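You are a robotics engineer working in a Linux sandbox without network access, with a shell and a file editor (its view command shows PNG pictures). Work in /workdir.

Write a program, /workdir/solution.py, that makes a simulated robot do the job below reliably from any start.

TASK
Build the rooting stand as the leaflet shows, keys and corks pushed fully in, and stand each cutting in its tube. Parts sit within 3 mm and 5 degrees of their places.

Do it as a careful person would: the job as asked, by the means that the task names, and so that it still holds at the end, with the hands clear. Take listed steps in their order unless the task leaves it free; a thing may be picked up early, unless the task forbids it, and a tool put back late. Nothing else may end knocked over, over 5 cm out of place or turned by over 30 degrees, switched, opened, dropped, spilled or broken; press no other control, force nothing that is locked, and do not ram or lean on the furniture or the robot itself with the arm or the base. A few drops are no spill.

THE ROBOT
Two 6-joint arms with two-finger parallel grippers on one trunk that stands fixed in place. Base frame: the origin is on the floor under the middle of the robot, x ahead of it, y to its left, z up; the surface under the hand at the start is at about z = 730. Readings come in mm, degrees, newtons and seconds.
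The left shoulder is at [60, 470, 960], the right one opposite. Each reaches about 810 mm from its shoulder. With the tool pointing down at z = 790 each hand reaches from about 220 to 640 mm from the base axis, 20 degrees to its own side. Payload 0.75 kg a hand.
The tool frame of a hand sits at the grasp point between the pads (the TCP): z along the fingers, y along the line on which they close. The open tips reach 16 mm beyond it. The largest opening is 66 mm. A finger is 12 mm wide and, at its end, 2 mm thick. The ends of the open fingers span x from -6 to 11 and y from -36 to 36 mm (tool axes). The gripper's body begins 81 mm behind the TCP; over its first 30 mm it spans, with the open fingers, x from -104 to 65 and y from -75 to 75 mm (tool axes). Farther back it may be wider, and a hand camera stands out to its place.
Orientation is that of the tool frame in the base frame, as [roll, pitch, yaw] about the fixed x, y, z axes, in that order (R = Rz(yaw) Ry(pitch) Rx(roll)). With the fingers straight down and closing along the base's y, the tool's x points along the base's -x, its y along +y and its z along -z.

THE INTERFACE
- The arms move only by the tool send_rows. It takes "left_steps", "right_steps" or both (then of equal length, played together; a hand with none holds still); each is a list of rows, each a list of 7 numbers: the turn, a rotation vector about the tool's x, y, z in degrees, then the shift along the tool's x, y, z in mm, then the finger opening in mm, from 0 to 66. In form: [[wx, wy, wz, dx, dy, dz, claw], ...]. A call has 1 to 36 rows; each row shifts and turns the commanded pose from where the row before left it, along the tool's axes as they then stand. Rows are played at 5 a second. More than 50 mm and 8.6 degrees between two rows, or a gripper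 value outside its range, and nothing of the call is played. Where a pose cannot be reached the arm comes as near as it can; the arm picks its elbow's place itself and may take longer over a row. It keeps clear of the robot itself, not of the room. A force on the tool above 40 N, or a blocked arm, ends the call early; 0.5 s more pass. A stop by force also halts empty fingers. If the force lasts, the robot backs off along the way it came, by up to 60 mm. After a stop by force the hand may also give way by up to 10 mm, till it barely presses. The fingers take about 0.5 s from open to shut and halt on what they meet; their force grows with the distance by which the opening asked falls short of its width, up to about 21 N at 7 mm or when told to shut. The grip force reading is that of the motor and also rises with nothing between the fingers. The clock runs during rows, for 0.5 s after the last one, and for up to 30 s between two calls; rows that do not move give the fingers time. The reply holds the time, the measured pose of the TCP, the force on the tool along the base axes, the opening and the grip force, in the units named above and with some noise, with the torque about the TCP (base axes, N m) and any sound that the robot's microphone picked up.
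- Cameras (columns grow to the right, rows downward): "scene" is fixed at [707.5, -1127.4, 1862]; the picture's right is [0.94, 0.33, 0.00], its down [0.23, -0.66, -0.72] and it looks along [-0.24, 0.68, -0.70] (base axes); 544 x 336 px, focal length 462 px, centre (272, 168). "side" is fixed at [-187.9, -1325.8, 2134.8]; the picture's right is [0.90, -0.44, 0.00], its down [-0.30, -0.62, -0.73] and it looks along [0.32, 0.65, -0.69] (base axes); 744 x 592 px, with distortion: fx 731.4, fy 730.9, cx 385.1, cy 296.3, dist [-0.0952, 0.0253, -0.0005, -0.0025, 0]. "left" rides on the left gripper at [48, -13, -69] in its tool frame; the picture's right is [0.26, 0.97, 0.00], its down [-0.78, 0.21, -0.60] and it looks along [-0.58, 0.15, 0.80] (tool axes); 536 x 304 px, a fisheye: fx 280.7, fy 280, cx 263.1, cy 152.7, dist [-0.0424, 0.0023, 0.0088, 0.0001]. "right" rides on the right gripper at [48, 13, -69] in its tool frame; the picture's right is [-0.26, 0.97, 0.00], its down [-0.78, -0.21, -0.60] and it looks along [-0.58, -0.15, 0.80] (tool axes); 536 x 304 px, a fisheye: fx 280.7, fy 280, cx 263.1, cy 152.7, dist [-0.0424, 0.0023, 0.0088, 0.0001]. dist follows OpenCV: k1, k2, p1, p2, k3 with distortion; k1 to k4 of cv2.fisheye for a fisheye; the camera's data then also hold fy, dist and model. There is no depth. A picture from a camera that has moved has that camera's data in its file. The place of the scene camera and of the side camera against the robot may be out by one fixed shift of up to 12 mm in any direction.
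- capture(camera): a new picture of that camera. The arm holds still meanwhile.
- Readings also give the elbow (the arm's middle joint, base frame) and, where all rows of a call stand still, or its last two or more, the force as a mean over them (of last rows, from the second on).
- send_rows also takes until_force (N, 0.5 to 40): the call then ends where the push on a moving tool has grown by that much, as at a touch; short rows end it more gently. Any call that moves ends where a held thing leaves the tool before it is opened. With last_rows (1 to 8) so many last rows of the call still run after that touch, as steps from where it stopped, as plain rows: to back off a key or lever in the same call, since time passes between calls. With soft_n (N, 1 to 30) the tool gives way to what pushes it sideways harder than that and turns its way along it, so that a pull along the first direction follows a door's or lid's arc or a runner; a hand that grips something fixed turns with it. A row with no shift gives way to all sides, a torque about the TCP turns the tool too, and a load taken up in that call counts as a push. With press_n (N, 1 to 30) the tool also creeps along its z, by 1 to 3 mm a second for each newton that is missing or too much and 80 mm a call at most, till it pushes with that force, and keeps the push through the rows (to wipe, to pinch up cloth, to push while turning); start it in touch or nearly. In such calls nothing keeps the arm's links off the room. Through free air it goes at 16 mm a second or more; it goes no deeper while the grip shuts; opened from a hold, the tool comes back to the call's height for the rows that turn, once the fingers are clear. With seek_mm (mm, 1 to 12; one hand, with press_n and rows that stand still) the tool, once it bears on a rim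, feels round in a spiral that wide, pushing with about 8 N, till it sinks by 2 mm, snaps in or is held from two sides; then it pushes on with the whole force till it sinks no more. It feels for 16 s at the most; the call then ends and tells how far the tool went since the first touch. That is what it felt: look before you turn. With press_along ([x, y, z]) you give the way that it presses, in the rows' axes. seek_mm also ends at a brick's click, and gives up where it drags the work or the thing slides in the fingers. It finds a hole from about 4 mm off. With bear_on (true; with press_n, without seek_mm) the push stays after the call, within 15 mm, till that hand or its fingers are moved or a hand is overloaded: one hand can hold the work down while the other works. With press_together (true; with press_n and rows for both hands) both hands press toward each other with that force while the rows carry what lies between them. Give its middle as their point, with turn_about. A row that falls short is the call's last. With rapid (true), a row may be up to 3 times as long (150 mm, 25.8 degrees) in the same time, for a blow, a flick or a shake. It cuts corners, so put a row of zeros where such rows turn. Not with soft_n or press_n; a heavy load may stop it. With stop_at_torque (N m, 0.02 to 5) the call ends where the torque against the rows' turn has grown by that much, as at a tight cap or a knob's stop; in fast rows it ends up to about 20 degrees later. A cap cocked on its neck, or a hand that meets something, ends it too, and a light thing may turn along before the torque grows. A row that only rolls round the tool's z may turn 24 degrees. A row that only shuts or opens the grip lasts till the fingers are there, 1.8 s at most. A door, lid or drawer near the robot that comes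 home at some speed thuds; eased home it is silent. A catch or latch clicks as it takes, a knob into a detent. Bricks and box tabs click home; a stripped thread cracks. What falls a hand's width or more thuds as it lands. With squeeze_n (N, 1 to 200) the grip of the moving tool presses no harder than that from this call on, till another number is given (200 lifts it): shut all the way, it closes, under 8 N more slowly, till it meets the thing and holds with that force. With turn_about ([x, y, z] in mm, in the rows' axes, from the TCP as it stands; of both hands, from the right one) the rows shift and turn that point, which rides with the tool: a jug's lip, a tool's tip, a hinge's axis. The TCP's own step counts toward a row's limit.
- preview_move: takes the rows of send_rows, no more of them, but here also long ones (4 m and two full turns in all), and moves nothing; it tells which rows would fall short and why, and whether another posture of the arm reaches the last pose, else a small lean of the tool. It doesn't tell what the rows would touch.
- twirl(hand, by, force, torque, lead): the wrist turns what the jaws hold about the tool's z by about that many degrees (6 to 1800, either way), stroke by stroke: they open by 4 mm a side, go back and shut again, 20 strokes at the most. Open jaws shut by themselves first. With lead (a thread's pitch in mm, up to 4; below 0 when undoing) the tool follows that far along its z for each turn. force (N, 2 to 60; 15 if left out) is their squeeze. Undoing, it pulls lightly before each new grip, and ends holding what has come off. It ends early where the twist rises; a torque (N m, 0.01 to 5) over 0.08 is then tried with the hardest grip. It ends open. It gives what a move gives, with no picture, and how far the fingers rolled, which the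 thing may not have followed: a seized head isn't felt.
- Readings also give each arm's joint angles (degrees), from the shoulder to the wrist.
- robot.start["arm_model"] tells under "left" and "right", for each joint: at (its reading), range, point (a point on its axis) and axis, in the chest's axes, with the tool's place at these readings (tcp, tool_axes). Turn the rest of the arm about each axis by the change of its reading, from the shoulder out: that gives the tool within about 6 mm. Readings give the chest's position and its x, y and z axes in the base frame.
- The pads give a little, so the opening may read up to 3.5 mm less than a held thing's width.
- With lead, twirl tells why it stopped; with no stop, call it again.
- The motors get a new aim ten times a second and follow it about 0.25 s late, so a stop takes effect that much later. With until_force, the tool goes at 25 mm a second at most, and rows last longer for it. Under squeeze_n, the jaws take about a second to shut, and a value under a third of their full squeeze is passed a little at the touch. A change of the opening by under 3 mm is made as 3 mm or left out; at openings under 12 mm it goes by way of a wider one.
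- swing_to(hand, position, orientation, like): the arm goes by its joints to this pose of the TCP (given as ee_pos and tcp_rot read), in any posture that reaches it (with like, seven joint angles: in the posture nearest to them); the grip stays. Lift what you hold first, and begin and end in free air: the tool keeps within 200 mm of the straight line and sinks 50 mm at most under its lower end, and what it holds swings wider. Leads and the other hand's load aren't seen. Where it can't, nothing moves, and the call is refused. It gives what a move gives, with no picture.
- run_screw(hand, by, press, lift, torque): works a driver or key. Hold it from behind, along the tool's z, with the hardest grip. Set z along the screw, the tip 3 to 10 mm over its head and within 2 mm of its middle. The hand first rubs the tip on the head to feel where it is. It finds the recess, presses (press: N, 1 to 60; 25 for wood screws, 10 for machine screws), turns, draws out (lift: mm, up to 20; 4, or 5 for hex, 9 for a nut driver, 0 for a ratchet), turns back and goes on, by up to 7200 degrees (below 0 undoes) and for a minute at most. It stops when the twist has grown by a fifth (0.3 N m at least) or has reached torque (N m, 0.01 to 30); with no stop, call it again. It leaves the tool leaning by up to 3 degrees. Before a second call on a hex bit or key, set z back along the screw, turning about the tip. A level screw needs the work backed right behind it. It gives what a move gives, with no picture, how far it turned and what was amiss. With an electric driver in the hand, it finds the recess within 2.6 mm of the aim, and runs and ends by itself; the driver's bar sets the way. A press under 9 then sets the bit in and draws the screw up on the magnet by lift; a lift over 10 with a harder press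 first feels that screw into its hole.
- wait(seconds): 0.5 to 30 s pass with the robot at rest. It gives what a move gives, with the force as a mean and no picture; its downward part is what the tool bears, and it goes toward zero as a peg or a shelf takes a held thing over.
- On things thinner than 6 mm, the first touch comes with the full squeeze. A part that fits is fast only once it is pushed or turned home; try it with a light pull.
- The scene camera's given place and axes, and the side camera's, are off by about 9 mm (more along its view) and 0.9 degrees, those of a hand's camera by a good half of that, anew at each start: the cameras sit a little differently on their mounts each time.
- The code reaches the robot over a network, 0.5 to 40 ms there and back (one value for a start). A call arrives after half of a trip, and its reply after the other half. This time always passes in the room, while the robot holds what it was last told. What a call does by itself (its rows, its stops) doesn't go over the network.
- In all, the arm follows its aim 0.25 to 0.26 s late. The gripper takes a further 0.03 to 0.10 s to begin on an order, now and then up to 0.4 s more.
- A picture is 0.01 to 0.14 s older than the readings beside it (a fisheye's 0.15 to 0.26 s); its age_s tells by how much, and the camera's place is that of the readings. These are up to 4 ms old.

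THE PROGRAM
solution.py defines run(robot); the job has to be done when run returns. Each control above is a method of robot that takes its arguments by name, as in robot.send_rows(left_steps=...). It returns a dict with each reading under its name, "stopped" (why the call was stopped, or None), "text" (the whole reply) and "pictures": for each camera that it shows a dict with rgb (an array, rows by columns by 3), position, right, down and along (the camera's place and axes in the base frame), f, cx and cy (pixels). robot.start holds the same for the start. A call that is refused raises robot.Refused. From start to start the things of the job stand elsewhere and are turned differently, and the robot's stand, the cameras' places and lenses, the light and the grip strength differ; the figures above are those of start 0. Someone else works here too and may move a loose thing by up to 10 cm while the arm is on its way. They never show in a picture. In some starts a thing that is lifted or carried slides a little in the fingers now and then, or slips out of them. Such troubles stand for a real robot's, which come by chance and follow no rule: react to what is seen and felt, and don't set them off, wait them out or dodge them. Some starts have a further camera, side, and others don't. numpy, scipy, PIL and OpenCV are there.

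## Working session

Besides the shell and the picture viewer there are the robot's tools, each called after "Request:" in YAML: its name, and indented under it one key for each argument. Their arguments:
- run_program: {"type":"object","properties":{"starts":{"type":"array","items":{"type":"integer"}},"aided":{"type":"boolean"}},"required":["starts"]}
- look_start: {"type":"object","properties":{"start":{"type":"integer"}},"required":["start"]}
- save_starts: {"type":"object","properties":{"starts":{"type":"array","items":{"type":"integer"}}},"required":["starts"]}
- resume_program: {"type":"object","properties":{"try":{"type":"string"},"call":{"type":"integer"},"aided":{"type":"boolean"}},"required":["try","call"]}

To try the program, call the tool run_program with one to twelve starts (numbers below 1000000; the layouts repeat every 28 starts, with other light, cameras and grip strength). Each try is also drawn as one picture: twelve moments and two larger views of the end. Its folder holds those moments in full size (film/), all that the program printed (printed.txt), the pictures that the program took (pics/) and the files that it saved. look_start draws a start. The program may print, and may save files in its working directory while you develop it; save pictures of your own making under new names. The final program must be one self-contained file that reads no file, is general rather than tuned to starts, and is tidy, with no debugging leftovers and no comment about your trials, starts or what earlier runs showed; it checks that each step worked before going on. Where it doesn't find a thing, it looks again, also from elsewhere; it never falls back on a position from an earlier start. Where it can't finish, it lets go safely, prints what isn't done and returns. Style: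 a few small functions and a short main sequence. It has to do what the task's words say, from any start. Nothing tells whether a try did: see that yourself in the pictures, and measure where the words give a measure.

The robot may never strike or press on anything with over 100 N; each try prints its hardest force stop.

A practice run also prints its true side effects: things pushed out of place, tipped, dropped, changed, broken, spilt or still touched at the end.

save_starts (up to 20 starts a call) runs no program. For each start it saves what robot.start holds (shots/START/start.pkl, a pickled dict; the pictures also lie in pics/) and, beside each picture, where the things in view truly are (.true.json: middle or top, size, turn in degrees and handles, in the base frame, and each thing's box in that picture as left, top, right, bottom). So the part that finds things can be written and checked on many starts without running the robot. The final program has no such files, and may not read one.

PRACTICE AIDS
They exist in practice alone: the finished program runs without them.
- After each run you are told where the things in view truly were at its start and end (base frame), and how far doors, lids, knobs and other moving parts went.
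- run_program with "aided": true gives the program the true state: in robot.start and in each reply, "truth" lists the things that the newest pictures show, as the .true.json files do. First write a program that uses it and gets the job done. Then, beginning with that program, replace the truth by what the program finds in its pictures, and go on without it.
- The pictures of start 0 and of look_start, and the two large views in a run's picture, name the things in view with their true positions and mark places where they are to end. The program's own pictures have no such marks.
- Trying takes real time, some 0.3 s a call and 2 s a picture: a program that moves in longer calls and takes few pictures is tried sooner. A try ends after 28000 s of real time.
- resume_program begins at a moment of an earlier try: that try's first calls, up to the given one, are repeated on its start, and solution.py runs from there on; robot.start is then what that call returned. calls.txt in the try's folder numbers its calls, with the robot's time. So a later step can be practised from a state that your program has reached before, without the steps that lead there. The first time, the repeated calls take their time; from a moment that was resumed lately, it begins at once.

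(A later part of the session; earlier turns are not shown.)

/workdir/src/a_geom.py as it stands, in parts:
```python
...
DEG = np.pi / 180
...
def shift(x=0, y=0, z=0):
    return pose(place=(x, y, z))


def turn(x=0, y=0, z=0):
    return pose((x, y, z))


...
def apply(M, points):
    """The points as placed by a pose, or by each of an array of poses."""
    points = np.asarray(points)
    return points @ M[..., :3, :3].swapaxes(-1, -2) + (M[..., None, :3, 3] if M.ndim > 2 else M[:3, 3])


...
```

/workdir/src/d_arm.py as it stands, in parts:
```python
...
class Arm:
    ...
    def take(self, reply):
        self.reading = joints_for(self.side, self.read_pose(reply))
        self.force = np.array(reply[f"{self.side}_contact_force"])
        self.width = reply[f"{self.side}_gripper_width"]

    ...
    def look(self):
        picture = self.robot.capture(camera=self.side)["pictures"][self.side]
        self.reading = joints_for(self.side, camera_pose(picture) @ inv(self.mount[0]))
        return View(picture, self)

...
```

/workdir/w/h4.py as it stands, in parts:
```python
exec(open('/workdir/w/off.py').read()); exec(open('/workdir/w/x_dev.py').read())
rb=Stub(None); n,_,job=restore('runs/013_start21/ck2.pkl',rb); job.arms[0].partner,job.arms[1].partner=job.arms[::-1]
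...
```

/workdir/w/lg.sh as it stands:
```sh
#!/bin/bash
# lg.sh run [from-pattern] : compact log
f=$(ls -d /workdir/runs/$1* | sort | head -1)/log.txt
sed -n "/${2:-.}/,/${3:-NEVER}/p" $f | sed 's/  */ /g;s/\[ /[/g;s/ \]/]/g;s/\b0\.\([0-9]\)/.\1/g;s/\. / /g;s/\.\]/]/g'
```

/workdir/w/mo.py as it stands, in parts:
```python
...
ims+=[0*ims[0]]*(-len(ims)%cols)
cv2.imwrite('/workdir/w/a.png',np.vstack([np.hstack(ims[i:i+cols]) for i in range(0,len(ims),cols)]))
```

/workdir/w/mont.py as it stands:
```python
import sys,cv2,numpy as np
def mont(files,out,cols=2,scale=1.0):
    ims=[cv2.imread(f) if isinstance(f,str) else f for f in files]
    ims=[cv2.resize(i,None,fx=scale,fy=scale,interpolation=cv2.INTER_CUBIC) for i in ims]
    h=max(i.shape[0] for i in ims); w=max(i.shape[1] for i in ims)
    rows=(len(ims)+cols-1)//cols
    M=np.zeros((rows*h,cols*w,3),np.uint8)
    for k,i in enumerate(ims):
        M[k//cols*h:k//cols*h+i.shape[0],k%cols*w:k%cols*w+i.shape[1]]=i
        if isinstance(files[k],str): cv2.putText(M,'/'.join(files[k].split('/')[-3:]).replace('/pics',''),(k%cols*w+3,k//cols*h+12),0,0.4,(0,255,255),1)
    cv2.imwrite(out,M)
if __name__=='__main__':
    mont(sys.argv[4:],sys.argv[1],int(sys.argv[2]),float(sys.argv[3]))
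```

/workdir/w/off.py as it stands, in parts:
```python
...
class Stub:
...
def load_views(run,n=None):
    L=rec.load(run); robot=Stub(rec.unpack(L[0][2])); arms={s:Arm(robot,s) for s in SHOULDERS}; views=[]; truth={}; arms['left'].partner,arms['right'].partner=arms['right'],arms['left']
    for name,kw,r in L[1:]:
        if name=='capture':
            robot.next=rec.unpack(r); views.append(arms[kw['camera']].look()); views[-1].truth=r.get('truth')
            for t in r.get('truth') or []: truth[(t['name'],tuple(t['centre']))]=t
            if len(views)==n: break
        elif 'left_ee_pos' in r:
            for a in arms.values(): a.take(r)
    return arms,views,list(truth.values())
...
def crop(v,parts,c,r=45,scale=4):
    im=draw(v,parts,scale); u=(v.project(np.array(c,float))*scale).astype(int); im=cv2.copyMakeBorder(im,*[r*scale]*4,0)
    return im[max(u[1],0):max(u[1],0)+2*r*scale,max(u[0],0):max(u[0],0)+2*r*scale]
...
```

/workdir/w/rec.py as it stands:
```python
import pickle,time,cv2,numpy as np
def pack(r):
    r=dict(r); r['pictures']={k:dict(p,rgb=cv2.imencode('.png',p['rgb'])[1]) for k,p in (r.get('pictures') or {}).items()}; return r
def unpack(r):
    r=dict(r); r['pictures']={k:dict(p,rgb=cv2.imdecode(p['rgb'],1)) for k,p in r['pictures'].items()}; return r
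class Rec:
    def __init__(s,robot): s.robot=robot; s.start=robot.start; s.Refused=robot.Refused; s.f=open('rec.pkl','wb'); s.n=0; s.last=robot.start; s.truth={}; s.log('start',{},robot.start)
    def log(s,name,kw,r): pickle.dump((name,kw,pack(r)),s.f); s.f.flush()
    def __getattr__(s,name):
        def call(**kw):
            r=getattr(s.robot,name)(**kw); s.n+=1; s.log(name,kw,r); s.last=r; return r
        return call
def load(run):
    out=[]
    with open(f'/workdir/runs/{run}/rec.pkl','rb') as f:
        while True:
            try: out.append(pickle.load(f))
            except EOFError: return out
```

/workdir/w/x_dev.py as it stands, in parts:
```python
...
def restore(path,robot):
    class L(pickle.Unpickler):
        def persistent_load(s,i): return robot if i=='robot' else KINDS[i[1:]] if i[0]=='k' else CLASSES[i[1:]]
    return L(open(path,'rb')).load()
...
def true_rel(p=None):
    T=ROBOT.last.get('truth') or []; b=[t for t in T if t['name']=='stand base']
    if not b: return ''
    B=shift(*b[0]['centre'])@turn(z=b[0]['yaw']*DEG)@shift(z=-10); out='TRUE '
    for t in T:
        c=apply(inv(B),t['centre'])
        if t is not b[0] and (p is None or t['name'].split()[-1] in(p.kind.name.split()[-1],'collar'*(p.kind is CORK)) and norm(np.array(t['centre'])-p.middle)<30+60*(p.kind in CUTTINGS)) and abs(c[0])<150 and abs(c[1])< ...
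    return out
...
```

View /workdir/runs/014_start11/film.png

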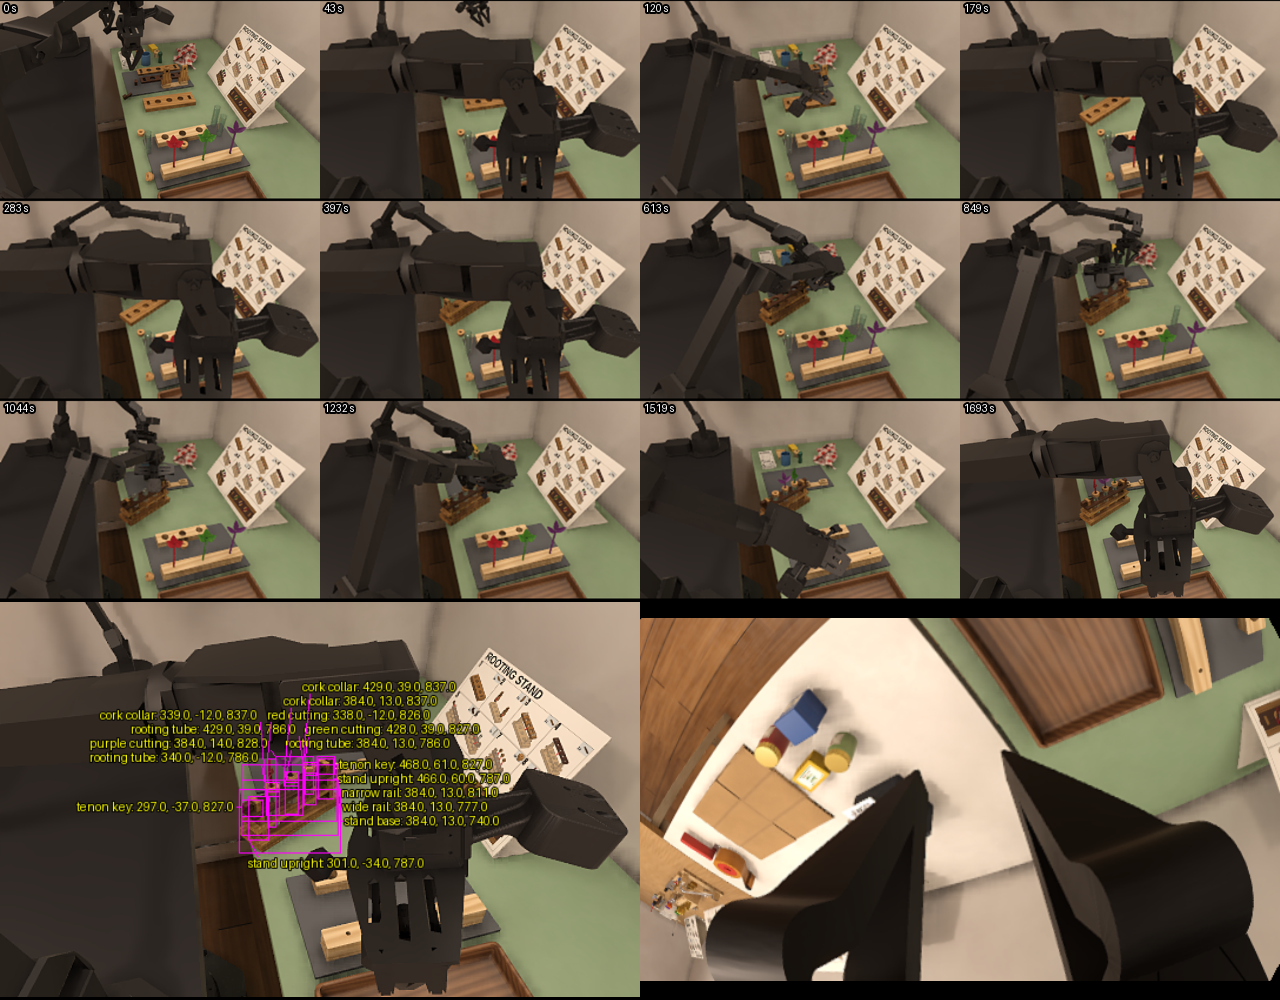

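```bash
cd /workdir; cat > w/zoom.py <<'E'
# zoom.py run name half scale calls... : crops of raw pictures round the true place of a thing
exec(open('/workdir/w/off.py').read()); exec(open('/workdir/w/x_dev.py').read())
def replay(run,ck):
    L=rec.load(run); rb=Stub(None); n,_,job=restore(f'/workdir/runs/{run}/ck{ck}.pkl',rb)
    def view(i):
        j=max(j for j in range(i) if 'left_ee_pos' in L[j][2]); [a.take(L[j][2]) for a in job.arms]
        rb.next=rec.unpack(L[i][2]); v=job.arms[L[i][1]['camera']=='right'].look(); v.truth=L[i][2].get('truth'); return v
    return L,job,view
def grid(ims,cols):
    ims=ims+[0*ims[0]]*(-len(ims)%cols); cv2.imwrite('/workdir/w/a.png',np.vstack([np.hstack(ims[i:i+cols]) for i in range(0,len(ims),cols)]))
def caps(L,a,b): return [i for i in range(a,b+1) if L[i][0]=='capture']
E
cat > w/h5.py <<'E'
exec(open('/workdir/w/zoom.py').read())
L,job,view=replay('014_start11',11); ims=[]
for i in caps(L,550,553)+caps(L,596,598)+caps(L,613,615)+caps(L,684,686)+caps(L,739,741)+caps(L,541,545):
    v=view(i); t=min([t for t in v.truth if 'cork' in t['name']],key=lambda t:norm(np.array(t['centre'])-v.hand[:3,3]*0-[400,20,850]))
    d=norm(v.eye-t['centre']); r=int(280*26/d); im=cv2.resize(crop(v,[],t['centre'],r,6),(400,400),interpolation=cv2.INTER_CUBIC); cv2.putText(im,str(i),(2,12),0,.5,(0,255,255)); ims.append(im)
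print(t)
grid(ims[:12],4)
E
python3 w/h5.py; for s in 11 26 1; do w/lg.sh 014_start$s "stage 6" "stage 7" | grep -A14 "checked" | cut -c1-150 | tail -18; done
```

```text
{'name': 'cork collar', 'centre': [332.0, -132.0, 740.0], 'size': [29.0, 29.0, 21.0], 'yaw': -137.0, 'tilt': 0, 'foot_top_z': [730.0, 751.0]}
[295] checked 15.6 [-110.5 -.7 86.8] z[-1.5 -.6] h-.4 m0.74 base .75 TRUE key[-111 -0 97]t3 
[296] grip 59.32542826255924 58.8 
[297] go left [20 -15 100 -0 85 -0] err [-4 -3.3 .2] 
[299] go right [66 24 96 -11 48 132] err [.5 .7 -1.4] 
[301] line [2.1 -.5 .2 .3 -0 -.3] F [.7 .5 4] 
[302] line [.3 -.6 .3 .1 .2 -0] F [-1.5 -1.9 -.8] 
[303] line [-.2 .6 .3 .1 -0 .1] F [-2.6 -7.1 2.3] 
[304] grip 0 29.2 
[305] grip 41.2 41.4 
[306] grip 0 29.2 
[307] grip 41.2 41.4 
[308] line [-1 1.1 2.9 .4 0 .1] F [1 3.2 -4.8] 
[309] grip 66 65.9 
[310] go left [-40 21 102 -55 56 75] err [3.5 1.1 -8.8] 
[312] checked 1.8 [-96.7 0 86.4] z[-.7 .1] h0.4 m0.77 base .77 TRUE key[-97 0 97]t0 
[312] ck 7
[312] ==== stage 7 cpu 68
[307] checked 16.9 [-111.8 .6 86.3] z[-1.6 -.5] h-2.2 m0.66 base .67 TRUE key[-111 -0 97]t3 
[308] grip 60.58227652714281 60.9 
[309] go left [20 -15 100 -0 85 -0] err [-3 -6.8 2.8] 
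[310] go right [72 24 97 -13 50 -39] err [.3 -.6 -1.9] 
[312] line [2.1 -.6 .2 -0 .1 -.6] F [.7 .9 3] 
[313] line [-.1 .3 -.2 0 -.2 -0] F [3.4 8.3 -3] 
[314] line [.7 -.6 -1 -.2 .1 -0] F [-2.8 -8.3 .6] 
[315] line [.6 .1 .7 .1 -.1 -0] F [1.8 3.6 -5.4] 
[316] grip 0 29.4 
[317] grip 41.4 41.4 
[318] grip 0 29.1 
[319] grip 41.1 41.1 
[320] line [1.2 1 3.5 .1 0 -.3] F [.7 .5 -6.2] 
[321] grip 66 66.0 
[322] go left [-40 32 84 -47 75 82] err [3.4 2.2 -1.1] 
[324] checked 1.8 [-96.5 -.2 85.8] z[.2 -.1] h-.2 m0.69 base .69 TRUE key[-96 -0 97]t0 
[324] ck 7
[324] ==== stage 7 cpu 75
[292] checked 7.4 [-102.8 .8 86.5] z[1.1 -1.2] h0.9 m0.71 base .72 TRUE key[102 -2 97]t0 
[293] grip 51.60120294914326 52.0 
[294] go left [20 -15 100 -0 85 -0] err [-3.5 -2.3 1.9] 
[295] go right [70 23 98 -12 49 137] err [-1.3 1.1 1.1] 
[297] line [.1 .4 -.5 .2 .2 -0] F [-2.7 -7.6 2.2] 
[298] line [-.4 -.3 -.5 -.2 .1 0] F [-2.6 -7 1.6] 
[299] grip 0 29.5 
[300] grip 41.5 41.5 
[301] grip 0 30.0 
[302] grip 42.0 42.0 
[303] line [.4 .6 3.4 .1 0 -.1] F [-.1 -.1 -5.7] 
[304] grip 66 66.0 
[305] go left [-40 32 84 -47 76 82] err [-.8 .5 -4.7] 
[307] checked 1.3 [-96 -.1 86.2] z[-.3 -.4] h0.4 m0.72 base .74 TRUE key[96 -1 97]t0 
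[307] ck 7
[307] ==== stage 7 cpu 72
```

View /workdir/w/a.png

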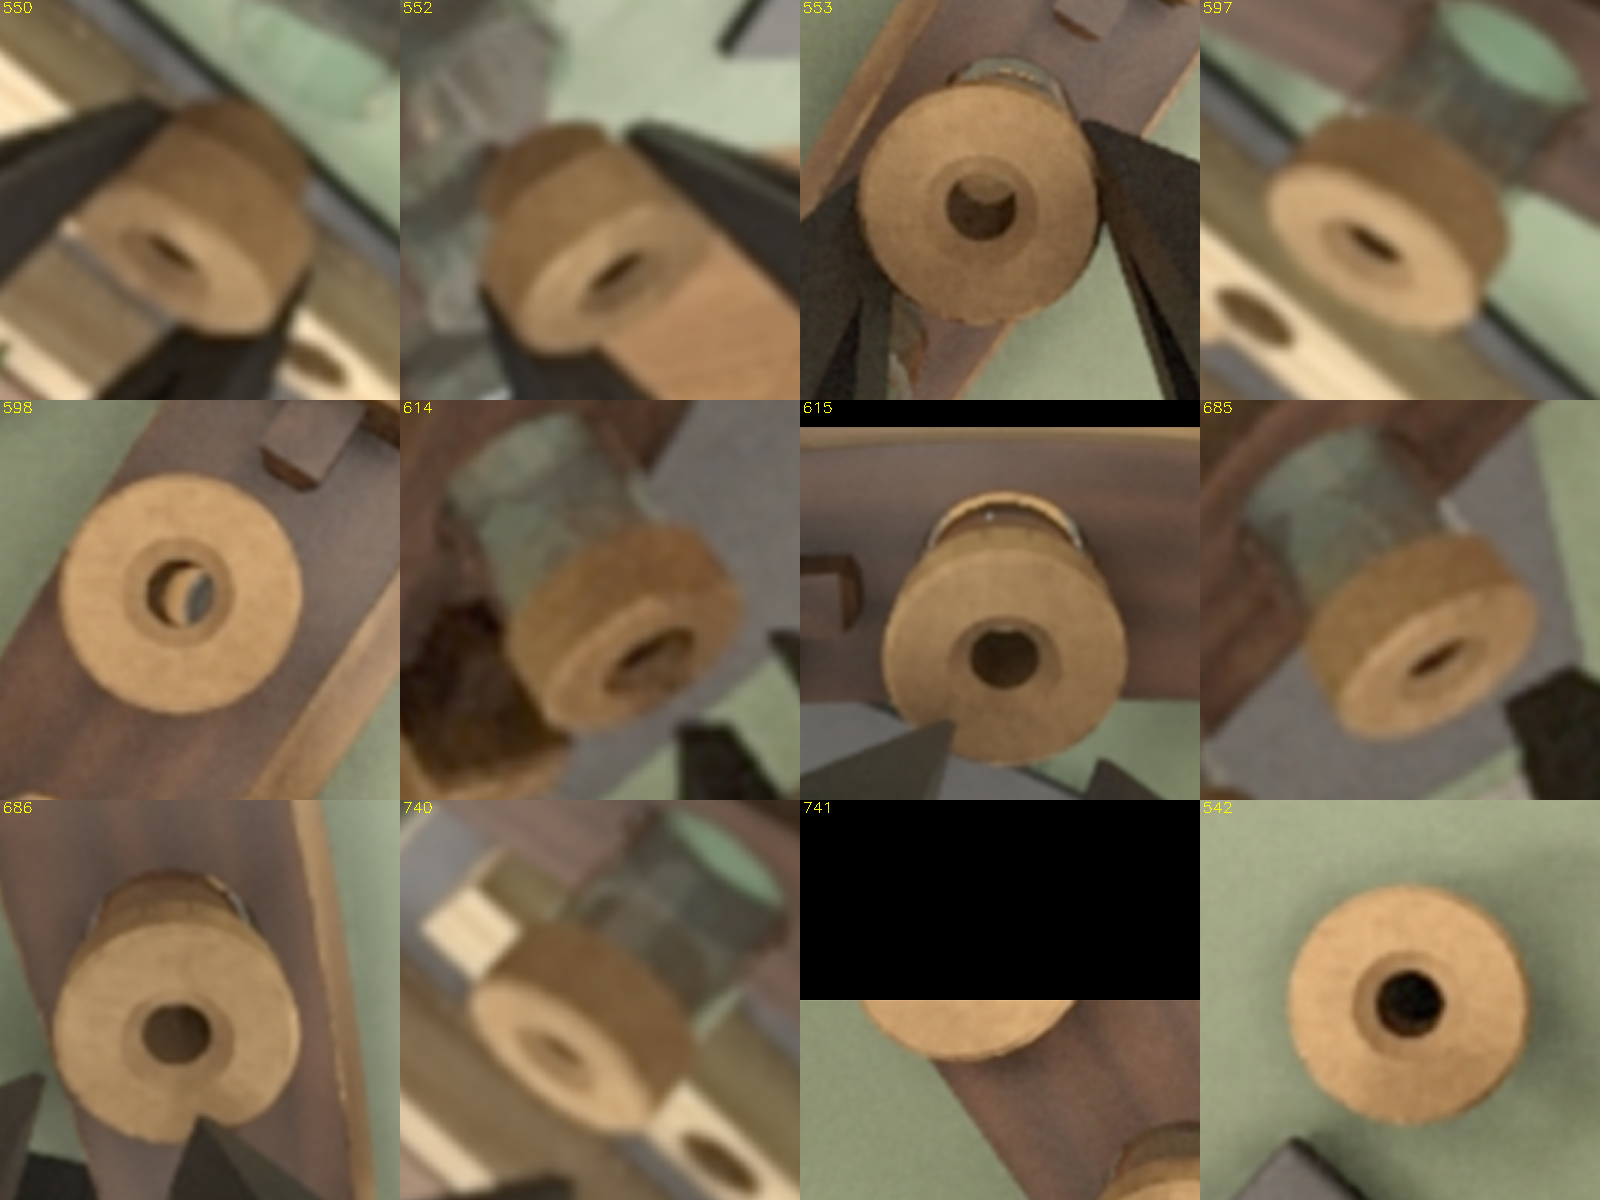

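```bash
cd /workdir; python3 - <<'E'
exec(open('/workdir/w/zoom.py').read())
for run in ('014_start11','014_start26','014_start1','014_start20'):
    L=rec.load(run); last=None; out=''
    for i,(n,k,r) in enumerate(L):
        T=r.get('truth') or []; b=[t for t in T if t['name']=='stand base']; ks=[t for t in T if 'key' in t['name']]
        if i<300 or not b or len(ks)<2: continue
        d=sorted(round(norm(np.subtract(t['centre'],b[0]['centre'])[:2])) for t in ks)
        if last is None or abs(np.subtract(d,last)).max()>1.5: out+=f' {i}:{d}'; last=d
    print(run,out[-420:])
E
```

```text
014_start11 97, 125] 341:[97, 121] 342:[97, 116] 343:[97, 111] 346:[100, 106] 347:[103, 104] 348:[97, 110] 365:[92, 103] 366:[96, 98] 367:[93, 102] 368:[98, 99] 413:[96, 100] 415:[98, 98] 417:[97, 100] 470:[98, 98] 476:[97, 100] 518:[97, 98] 520:[97, 100] 524:[98, 98] 527:[97, 100] 590:[98, 98] 681:[97, 101] 682:[98, 99] 736:[94, 103] 738:[98, 99] 914:[97, 101] 917:[98, 99] 923:[97, 101] 924:[95, 102] 926:[94, 104] 932:[97, 101]
014_start26  300:[111, 199] 301:[107, 199] 303:[111, 199] 316:[102, 199] 317:[96, 199] 318:[102, 199] 319:[96, 199] 340:[96, 137] 347:[96, 126] 349:[96, 123] 350:[97, 120] 351:[98, 118] 353:[96, 116] 355:[96, 114] 358:[97, 110] 359:[102, 105] 361:[97, 110] 376:[90, 104] 377:[97, 99] 378:[93, 104] 379:[98, 98] 416:[96, 101] 417:[98, 99] 431:[99, 102] 464:[97, 103] 523:[99, 102] 537:[97, 103]
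014_start1  300:[96, 149] 301:[99, 149] 302:[96, 149] 325:[96, 138] 332:[96, 128] 333:[96, 126] 336:[97, 124] 337:[96, 122] 338:[99, 119] 339:[102, 117] 341:[97, 114] 342:[99, 112] 345:[99, 108] 346:[102, 105] 347:[97, 110] 360:[94, 101] 361:[96, 99] 362:[93, 102] 363:[98, 98] 399:[96, 99] 416:[97, 97] 417:[96, 99]
014_start20  300:[104, 292] 308:[99, 292] 309:[96, 292] 310:[99, 292] 311:[96, 292] 334:[96, 290] 335:[96, 143] 336:[96, 137] 343:[96, 127] 346:[97, 122] 347:[97, 117] 348:[97, 114] 351:[98, 109] 352:[97, 104] 367:[91, 101] 368:[96, 97] 369:[92, 101] 370:[96, 98]
```

```bash
cd /workdir; cat > w/keys.py <<'E'
exec(open('/workdir/w/zoom.py').read())
run=sys.argv[1]; L=rec.load(run); last=None; out=''
for i,(n,k,r) in enumerate(L):
    T=r.get('truth') or []; b=[t for t in T if t['name']=='stand base']
    if i<int(sys.argv[2]) or i>int(sys.argv[3]) or not b: continue
    y=(b[0]['yaw']+60)%180-60; B=inv(shift(*b[0]['centre'])@turn(z=y*DEG))
    f=lambda w:sorted(round(apply(B,t['centre'])[0]) for t in T if w in t['name'])
    d=(f('key'),f('upright'),f('narrow'))
    if d!=last: out+=f' {i}:{d}'.replace(', ',',').replace('[','').replace(']',''); last=d
print(run,out)
E
python3 w/keys.py 014_start26 372 545; python3 w/keys.py 014_start11 360 530; w/lg.sh 014_start26 "stage 8" "stage 9" | cut -c1-130 | tail -32
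```

```text
014_start26  372:(-97,110,-95,95,0) 376:(-90,104,-90,99,7) 377:(-97,99,-94,96,2) 378:(-93,104,-91,99,7) 379:(-98,98,-94,96,2) 380:(-99,97,-95,96,1) 415:(-99,97,-95,95,1) 416:(-96,101,-93,97,5) 417:(-99,98,-95,95,0) 423:(-99,98,-95,95,1) 424:(-99,98,-95,95,0) 425:(-99,97,-95,95,0) 427:(-100,97,-95,95,0) 429:(-100,97,-95,95,-1) 430:(-99,98,-94,95,1) 431:(-102,99,-94,96,2) 432:(-103,98,-95,95,0) 461:(-103,98,-95,95,1) 464:(-103,97,-95,95,1) 468:(-103,97,-95,95,0) 469:(-104,96,-95,95,0) 471:(-104,97,-94,95,0) 472:(-104,96,-95,95,0) 480:(-104,97,-95,95,0) 481:(-104,96,-95,95,0) 516:(-104,97,-95,95,0) 517:(-102,98,-94,96,2) 518:(-103,97,-95,95,1) 523:(-102,99,-94,96,3) 524:(-102,98,-95,95,0) 528:(-102,98,-95,95,1) 529:(-102,98,-95,95,0) 530:(-102,98,-95,95,1) 532:(-102,98,-95,95,0) 535:(-103,98,-95,95,0) 537:(-103,97,-95,95,0) 538:(-103,98,-95,95,0)
014_start11  360:(-97,110,-95,95,0) 365:(-92,103,-91,99,6) 366:(-96,98,-95,97,2) 367:(-93,102,-92,98,6) 368:(-99,98,-95,95,1) 369:(-100,98,-95,95,1) 404:(-100,97,-95,95,0) 405:(-99,98,-95,95,1) 406:(-98,99,-94,97,2) 407:(-100,97,-95,95,0) 410:(-99,97,-95,95,1) 411:(-100,97,-95,95,0) 412:(-97,100,-93,97,4) 413:(-96,100,-93,97,4) 414:(-99,97,-95,95,0) 415:(-98,98,-94,96,2) 416:(-98,99,-94,96,2) 417:(-100,97,-96,95,0) 461:(-99,97,-95,95,1) 462:(-99,98,-95,96,1) 463:(-98,99,-95,96,2) 464:(-100,97,-95,96,0) 465:(-100,97,-95,96,1) 466:(-100,97,-95,96,0) 467:(-98,99,-93,96,3) 468:(-97,100,-93,97,3) 469:(-100,97,-95,95,0) 470:(-98,98,-94,96,2) 471:(-99,97,-95,96,0) 472:(-98,98,-94,96,2) 473:(-99,98,-95,96,0) 474:(-98,98,-94,96,2) 475:(-99,98,-94,96,2) 476:(-100,97,-95,96,0) 511:(-100,97,-94,96,0) 518:(-98,97,-94,96,2) 519:(-99,97,-94,96,0) 520:(-100,97,-94,96,0) 522:(-99,97,-94,96,0) 523:(-98,99,-94,96,2) 524:(-98,98,-94,96,2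) 525:(-99,97,-94,96,1) 526:(-98,98,-94,96,2) 527:(-100,97,-94,96,0)
[403] go right [55 42 55 7 65 159] err [.8 1.2 4.5] 
[404] grip 66 66.0 
[405] go left [-24 27 92 -49 69 80] err [.4 2.5 -2.9] 
[407] go left [-26 56 37 -43 100 166] err [2.9 .5 2] 
[409] sight [54.1 .2 98.5] z[-1 1.3] h45.0 m0.72 hand [-26.2 1.8 92] base (345,19,1)t0h29 .64 TRUE tube[54 2 151]t2 
[410] line [2.7 -.2 4 0 -.3 -.1] F [.9 .7 3.3] 
[411] line [-.2 2 2.1 .2 -.3 0] F [4.6 6.2 1.7] 
[412] line [1.4 -.1 .8 .1 -.1 -0] F [7.1 8.4 1.1] 
[413] line [1.4 -.2 .8 .1 -.1 -0] F [1.7 1.4 -1.6] 
[414] line [.5 -.9 -1.6 -.1 -.1 -0] F [.7 .6 -1.8] 
[415] line [.8 .3 -1.4 0 .2 -.2] F [-5.4 -8.7 3.6] 
[416] line [2.9 1.5 4.2 .4 -.4 -0] F [5.3 6.5 4] 
[418] line [-.7 -.4 -2.5 -.1 .1 0] F [-1.2 -2.2 .7] 
[418] grip 66 66.0 
[420] sight [52 -.6 74.1] z[.1 .2] h45.0 m0.73 hand [-25.9 2.6 90.3] base (345,19,0)t1h29 .63 TRUE tube[52 2 125]t1 
[421] line [.9 -.4 2.2 .1 -0 -.1] F [3.3 4.2 2.5] 
[422] line [.1 -.4 -4.7 -.5 .2 -.1] F [-3.4 -5.5 2] 
[423] line [1.4 .3 2.9 -0 -.1 -.3] F [3.4 3.5 3.6] 
[424] line [.1 -.7 -1.5 0 .1 .1] F [1.2 1.5 3.2] 
[425] line [0 -1.5 -2 -.2 .2 .1] F [1.8 1.7 2.9] 
[426] line [-.4 -1.4 -1.4 -.3 .2 -0] F [1 2.3 2.4] 
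[427] line [-.9 -1.4 -1.9 -.4 .1 0] F [-.9 -3.1 3.7] 
[428] line [-1.5 -1 -2.1 -.1 .1 -.1] F [-.6 1.6 1.5] 
[429] line [-.2 -.3 -2.4 -.2 .2 -.1] F [-7.2 -10.5 1.8] 
[430] line [1 .4 -.5 .4 -0 -.2] F [.7 .8 5.5] 
[431] grip 45.6 45.9 
[432] line [1.4 -.8 -3.8 -.1 .2 .1] F [10 13.1 -3.2] 
[432] grip 66 66.0 
[433] go left [-40 11 132 -101 19 122] err [-5.2 6.3 -2.7] 
[435] checked 1.5 [51.5 -1.3 6.5] z[.5 -.1] h-.6 m0.72 base .68 TRUE tube[51 0 56]t0 
[435] ck 9
[435] ==== stage 9 cpu 98
```

```bash
cd /workdir; ls; ls w src 2>/dev/null | head -150; wc -l src/*.py w/src/*.py 2>/dev/null
```

```text
pics
runs
shots
solution.py
src
start0
w
src:
a_geom.py
b_parts.py
c_view.py
d_arm.py
e_find.py
f_plan.py
g_job.py

w:
__pycache__
a.png
an1.py
an2.py
an3.py
an4.py
an5.py
an6.py
an7.py
an8.py
b.png
build.py
c.png
c1.py
c2.py
c3.py
c4.py
cal.pkl
cal_0.pkl
cal_1.pkl
cal_10.pkl
cal_11.pkl
cal_12.pkl
cal_13.pkl
cal_14.pkl
cal_15.pkl
cal_16.pkl
cal_17.pkl
cal_18.pkl
cal_19.pkl
cal_2.pkl
cal_20.pkl
cal_21.pkl
cal_22.pkl
cal_23.pkl
cal_24.pkl
cal_25.pkl
cal_26.pkl
cal_27.pkl
cal_3.pkl
cal_4.pkl
cal_5.pkl
cal_6.pkl
cal_7.pkl
cal_8.pkl
cal_9.pkl
cfg.json
dev.py
f0.py
f1.py
f2.py
fing.py
geo.py
h1.py
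h2.py
h3.py
h4.py
h5.py
k1.py
k2.py
keys.py
kin.py
last_dev.py
lg.sh
m1.py
m2.py
m3.py
m4.py
m5.py
m6.py
m7.py
mo.py
mont.py
o1.txt
o2.txt
o3.txt
off.py
p1.py
p2.py
p3.py
p4.py
p5.py
par.sh
plot.py
rec.py
show.py
sm.py
src_013
sub.py
sv.py
t1.py
t2.py
tab.py
tab2.py
v1.py
vis.py
x_dev.py
x_jit.py
x_survey.py
zoom.py
  182 src/a_geom.py
  129 src/b_parts.py
  168 src/c_view.py
  148 src/d_arm.py
  222 src/e_find.py
  177 src/f_plan.py
  349 src/g_job.py
 1375 total
```

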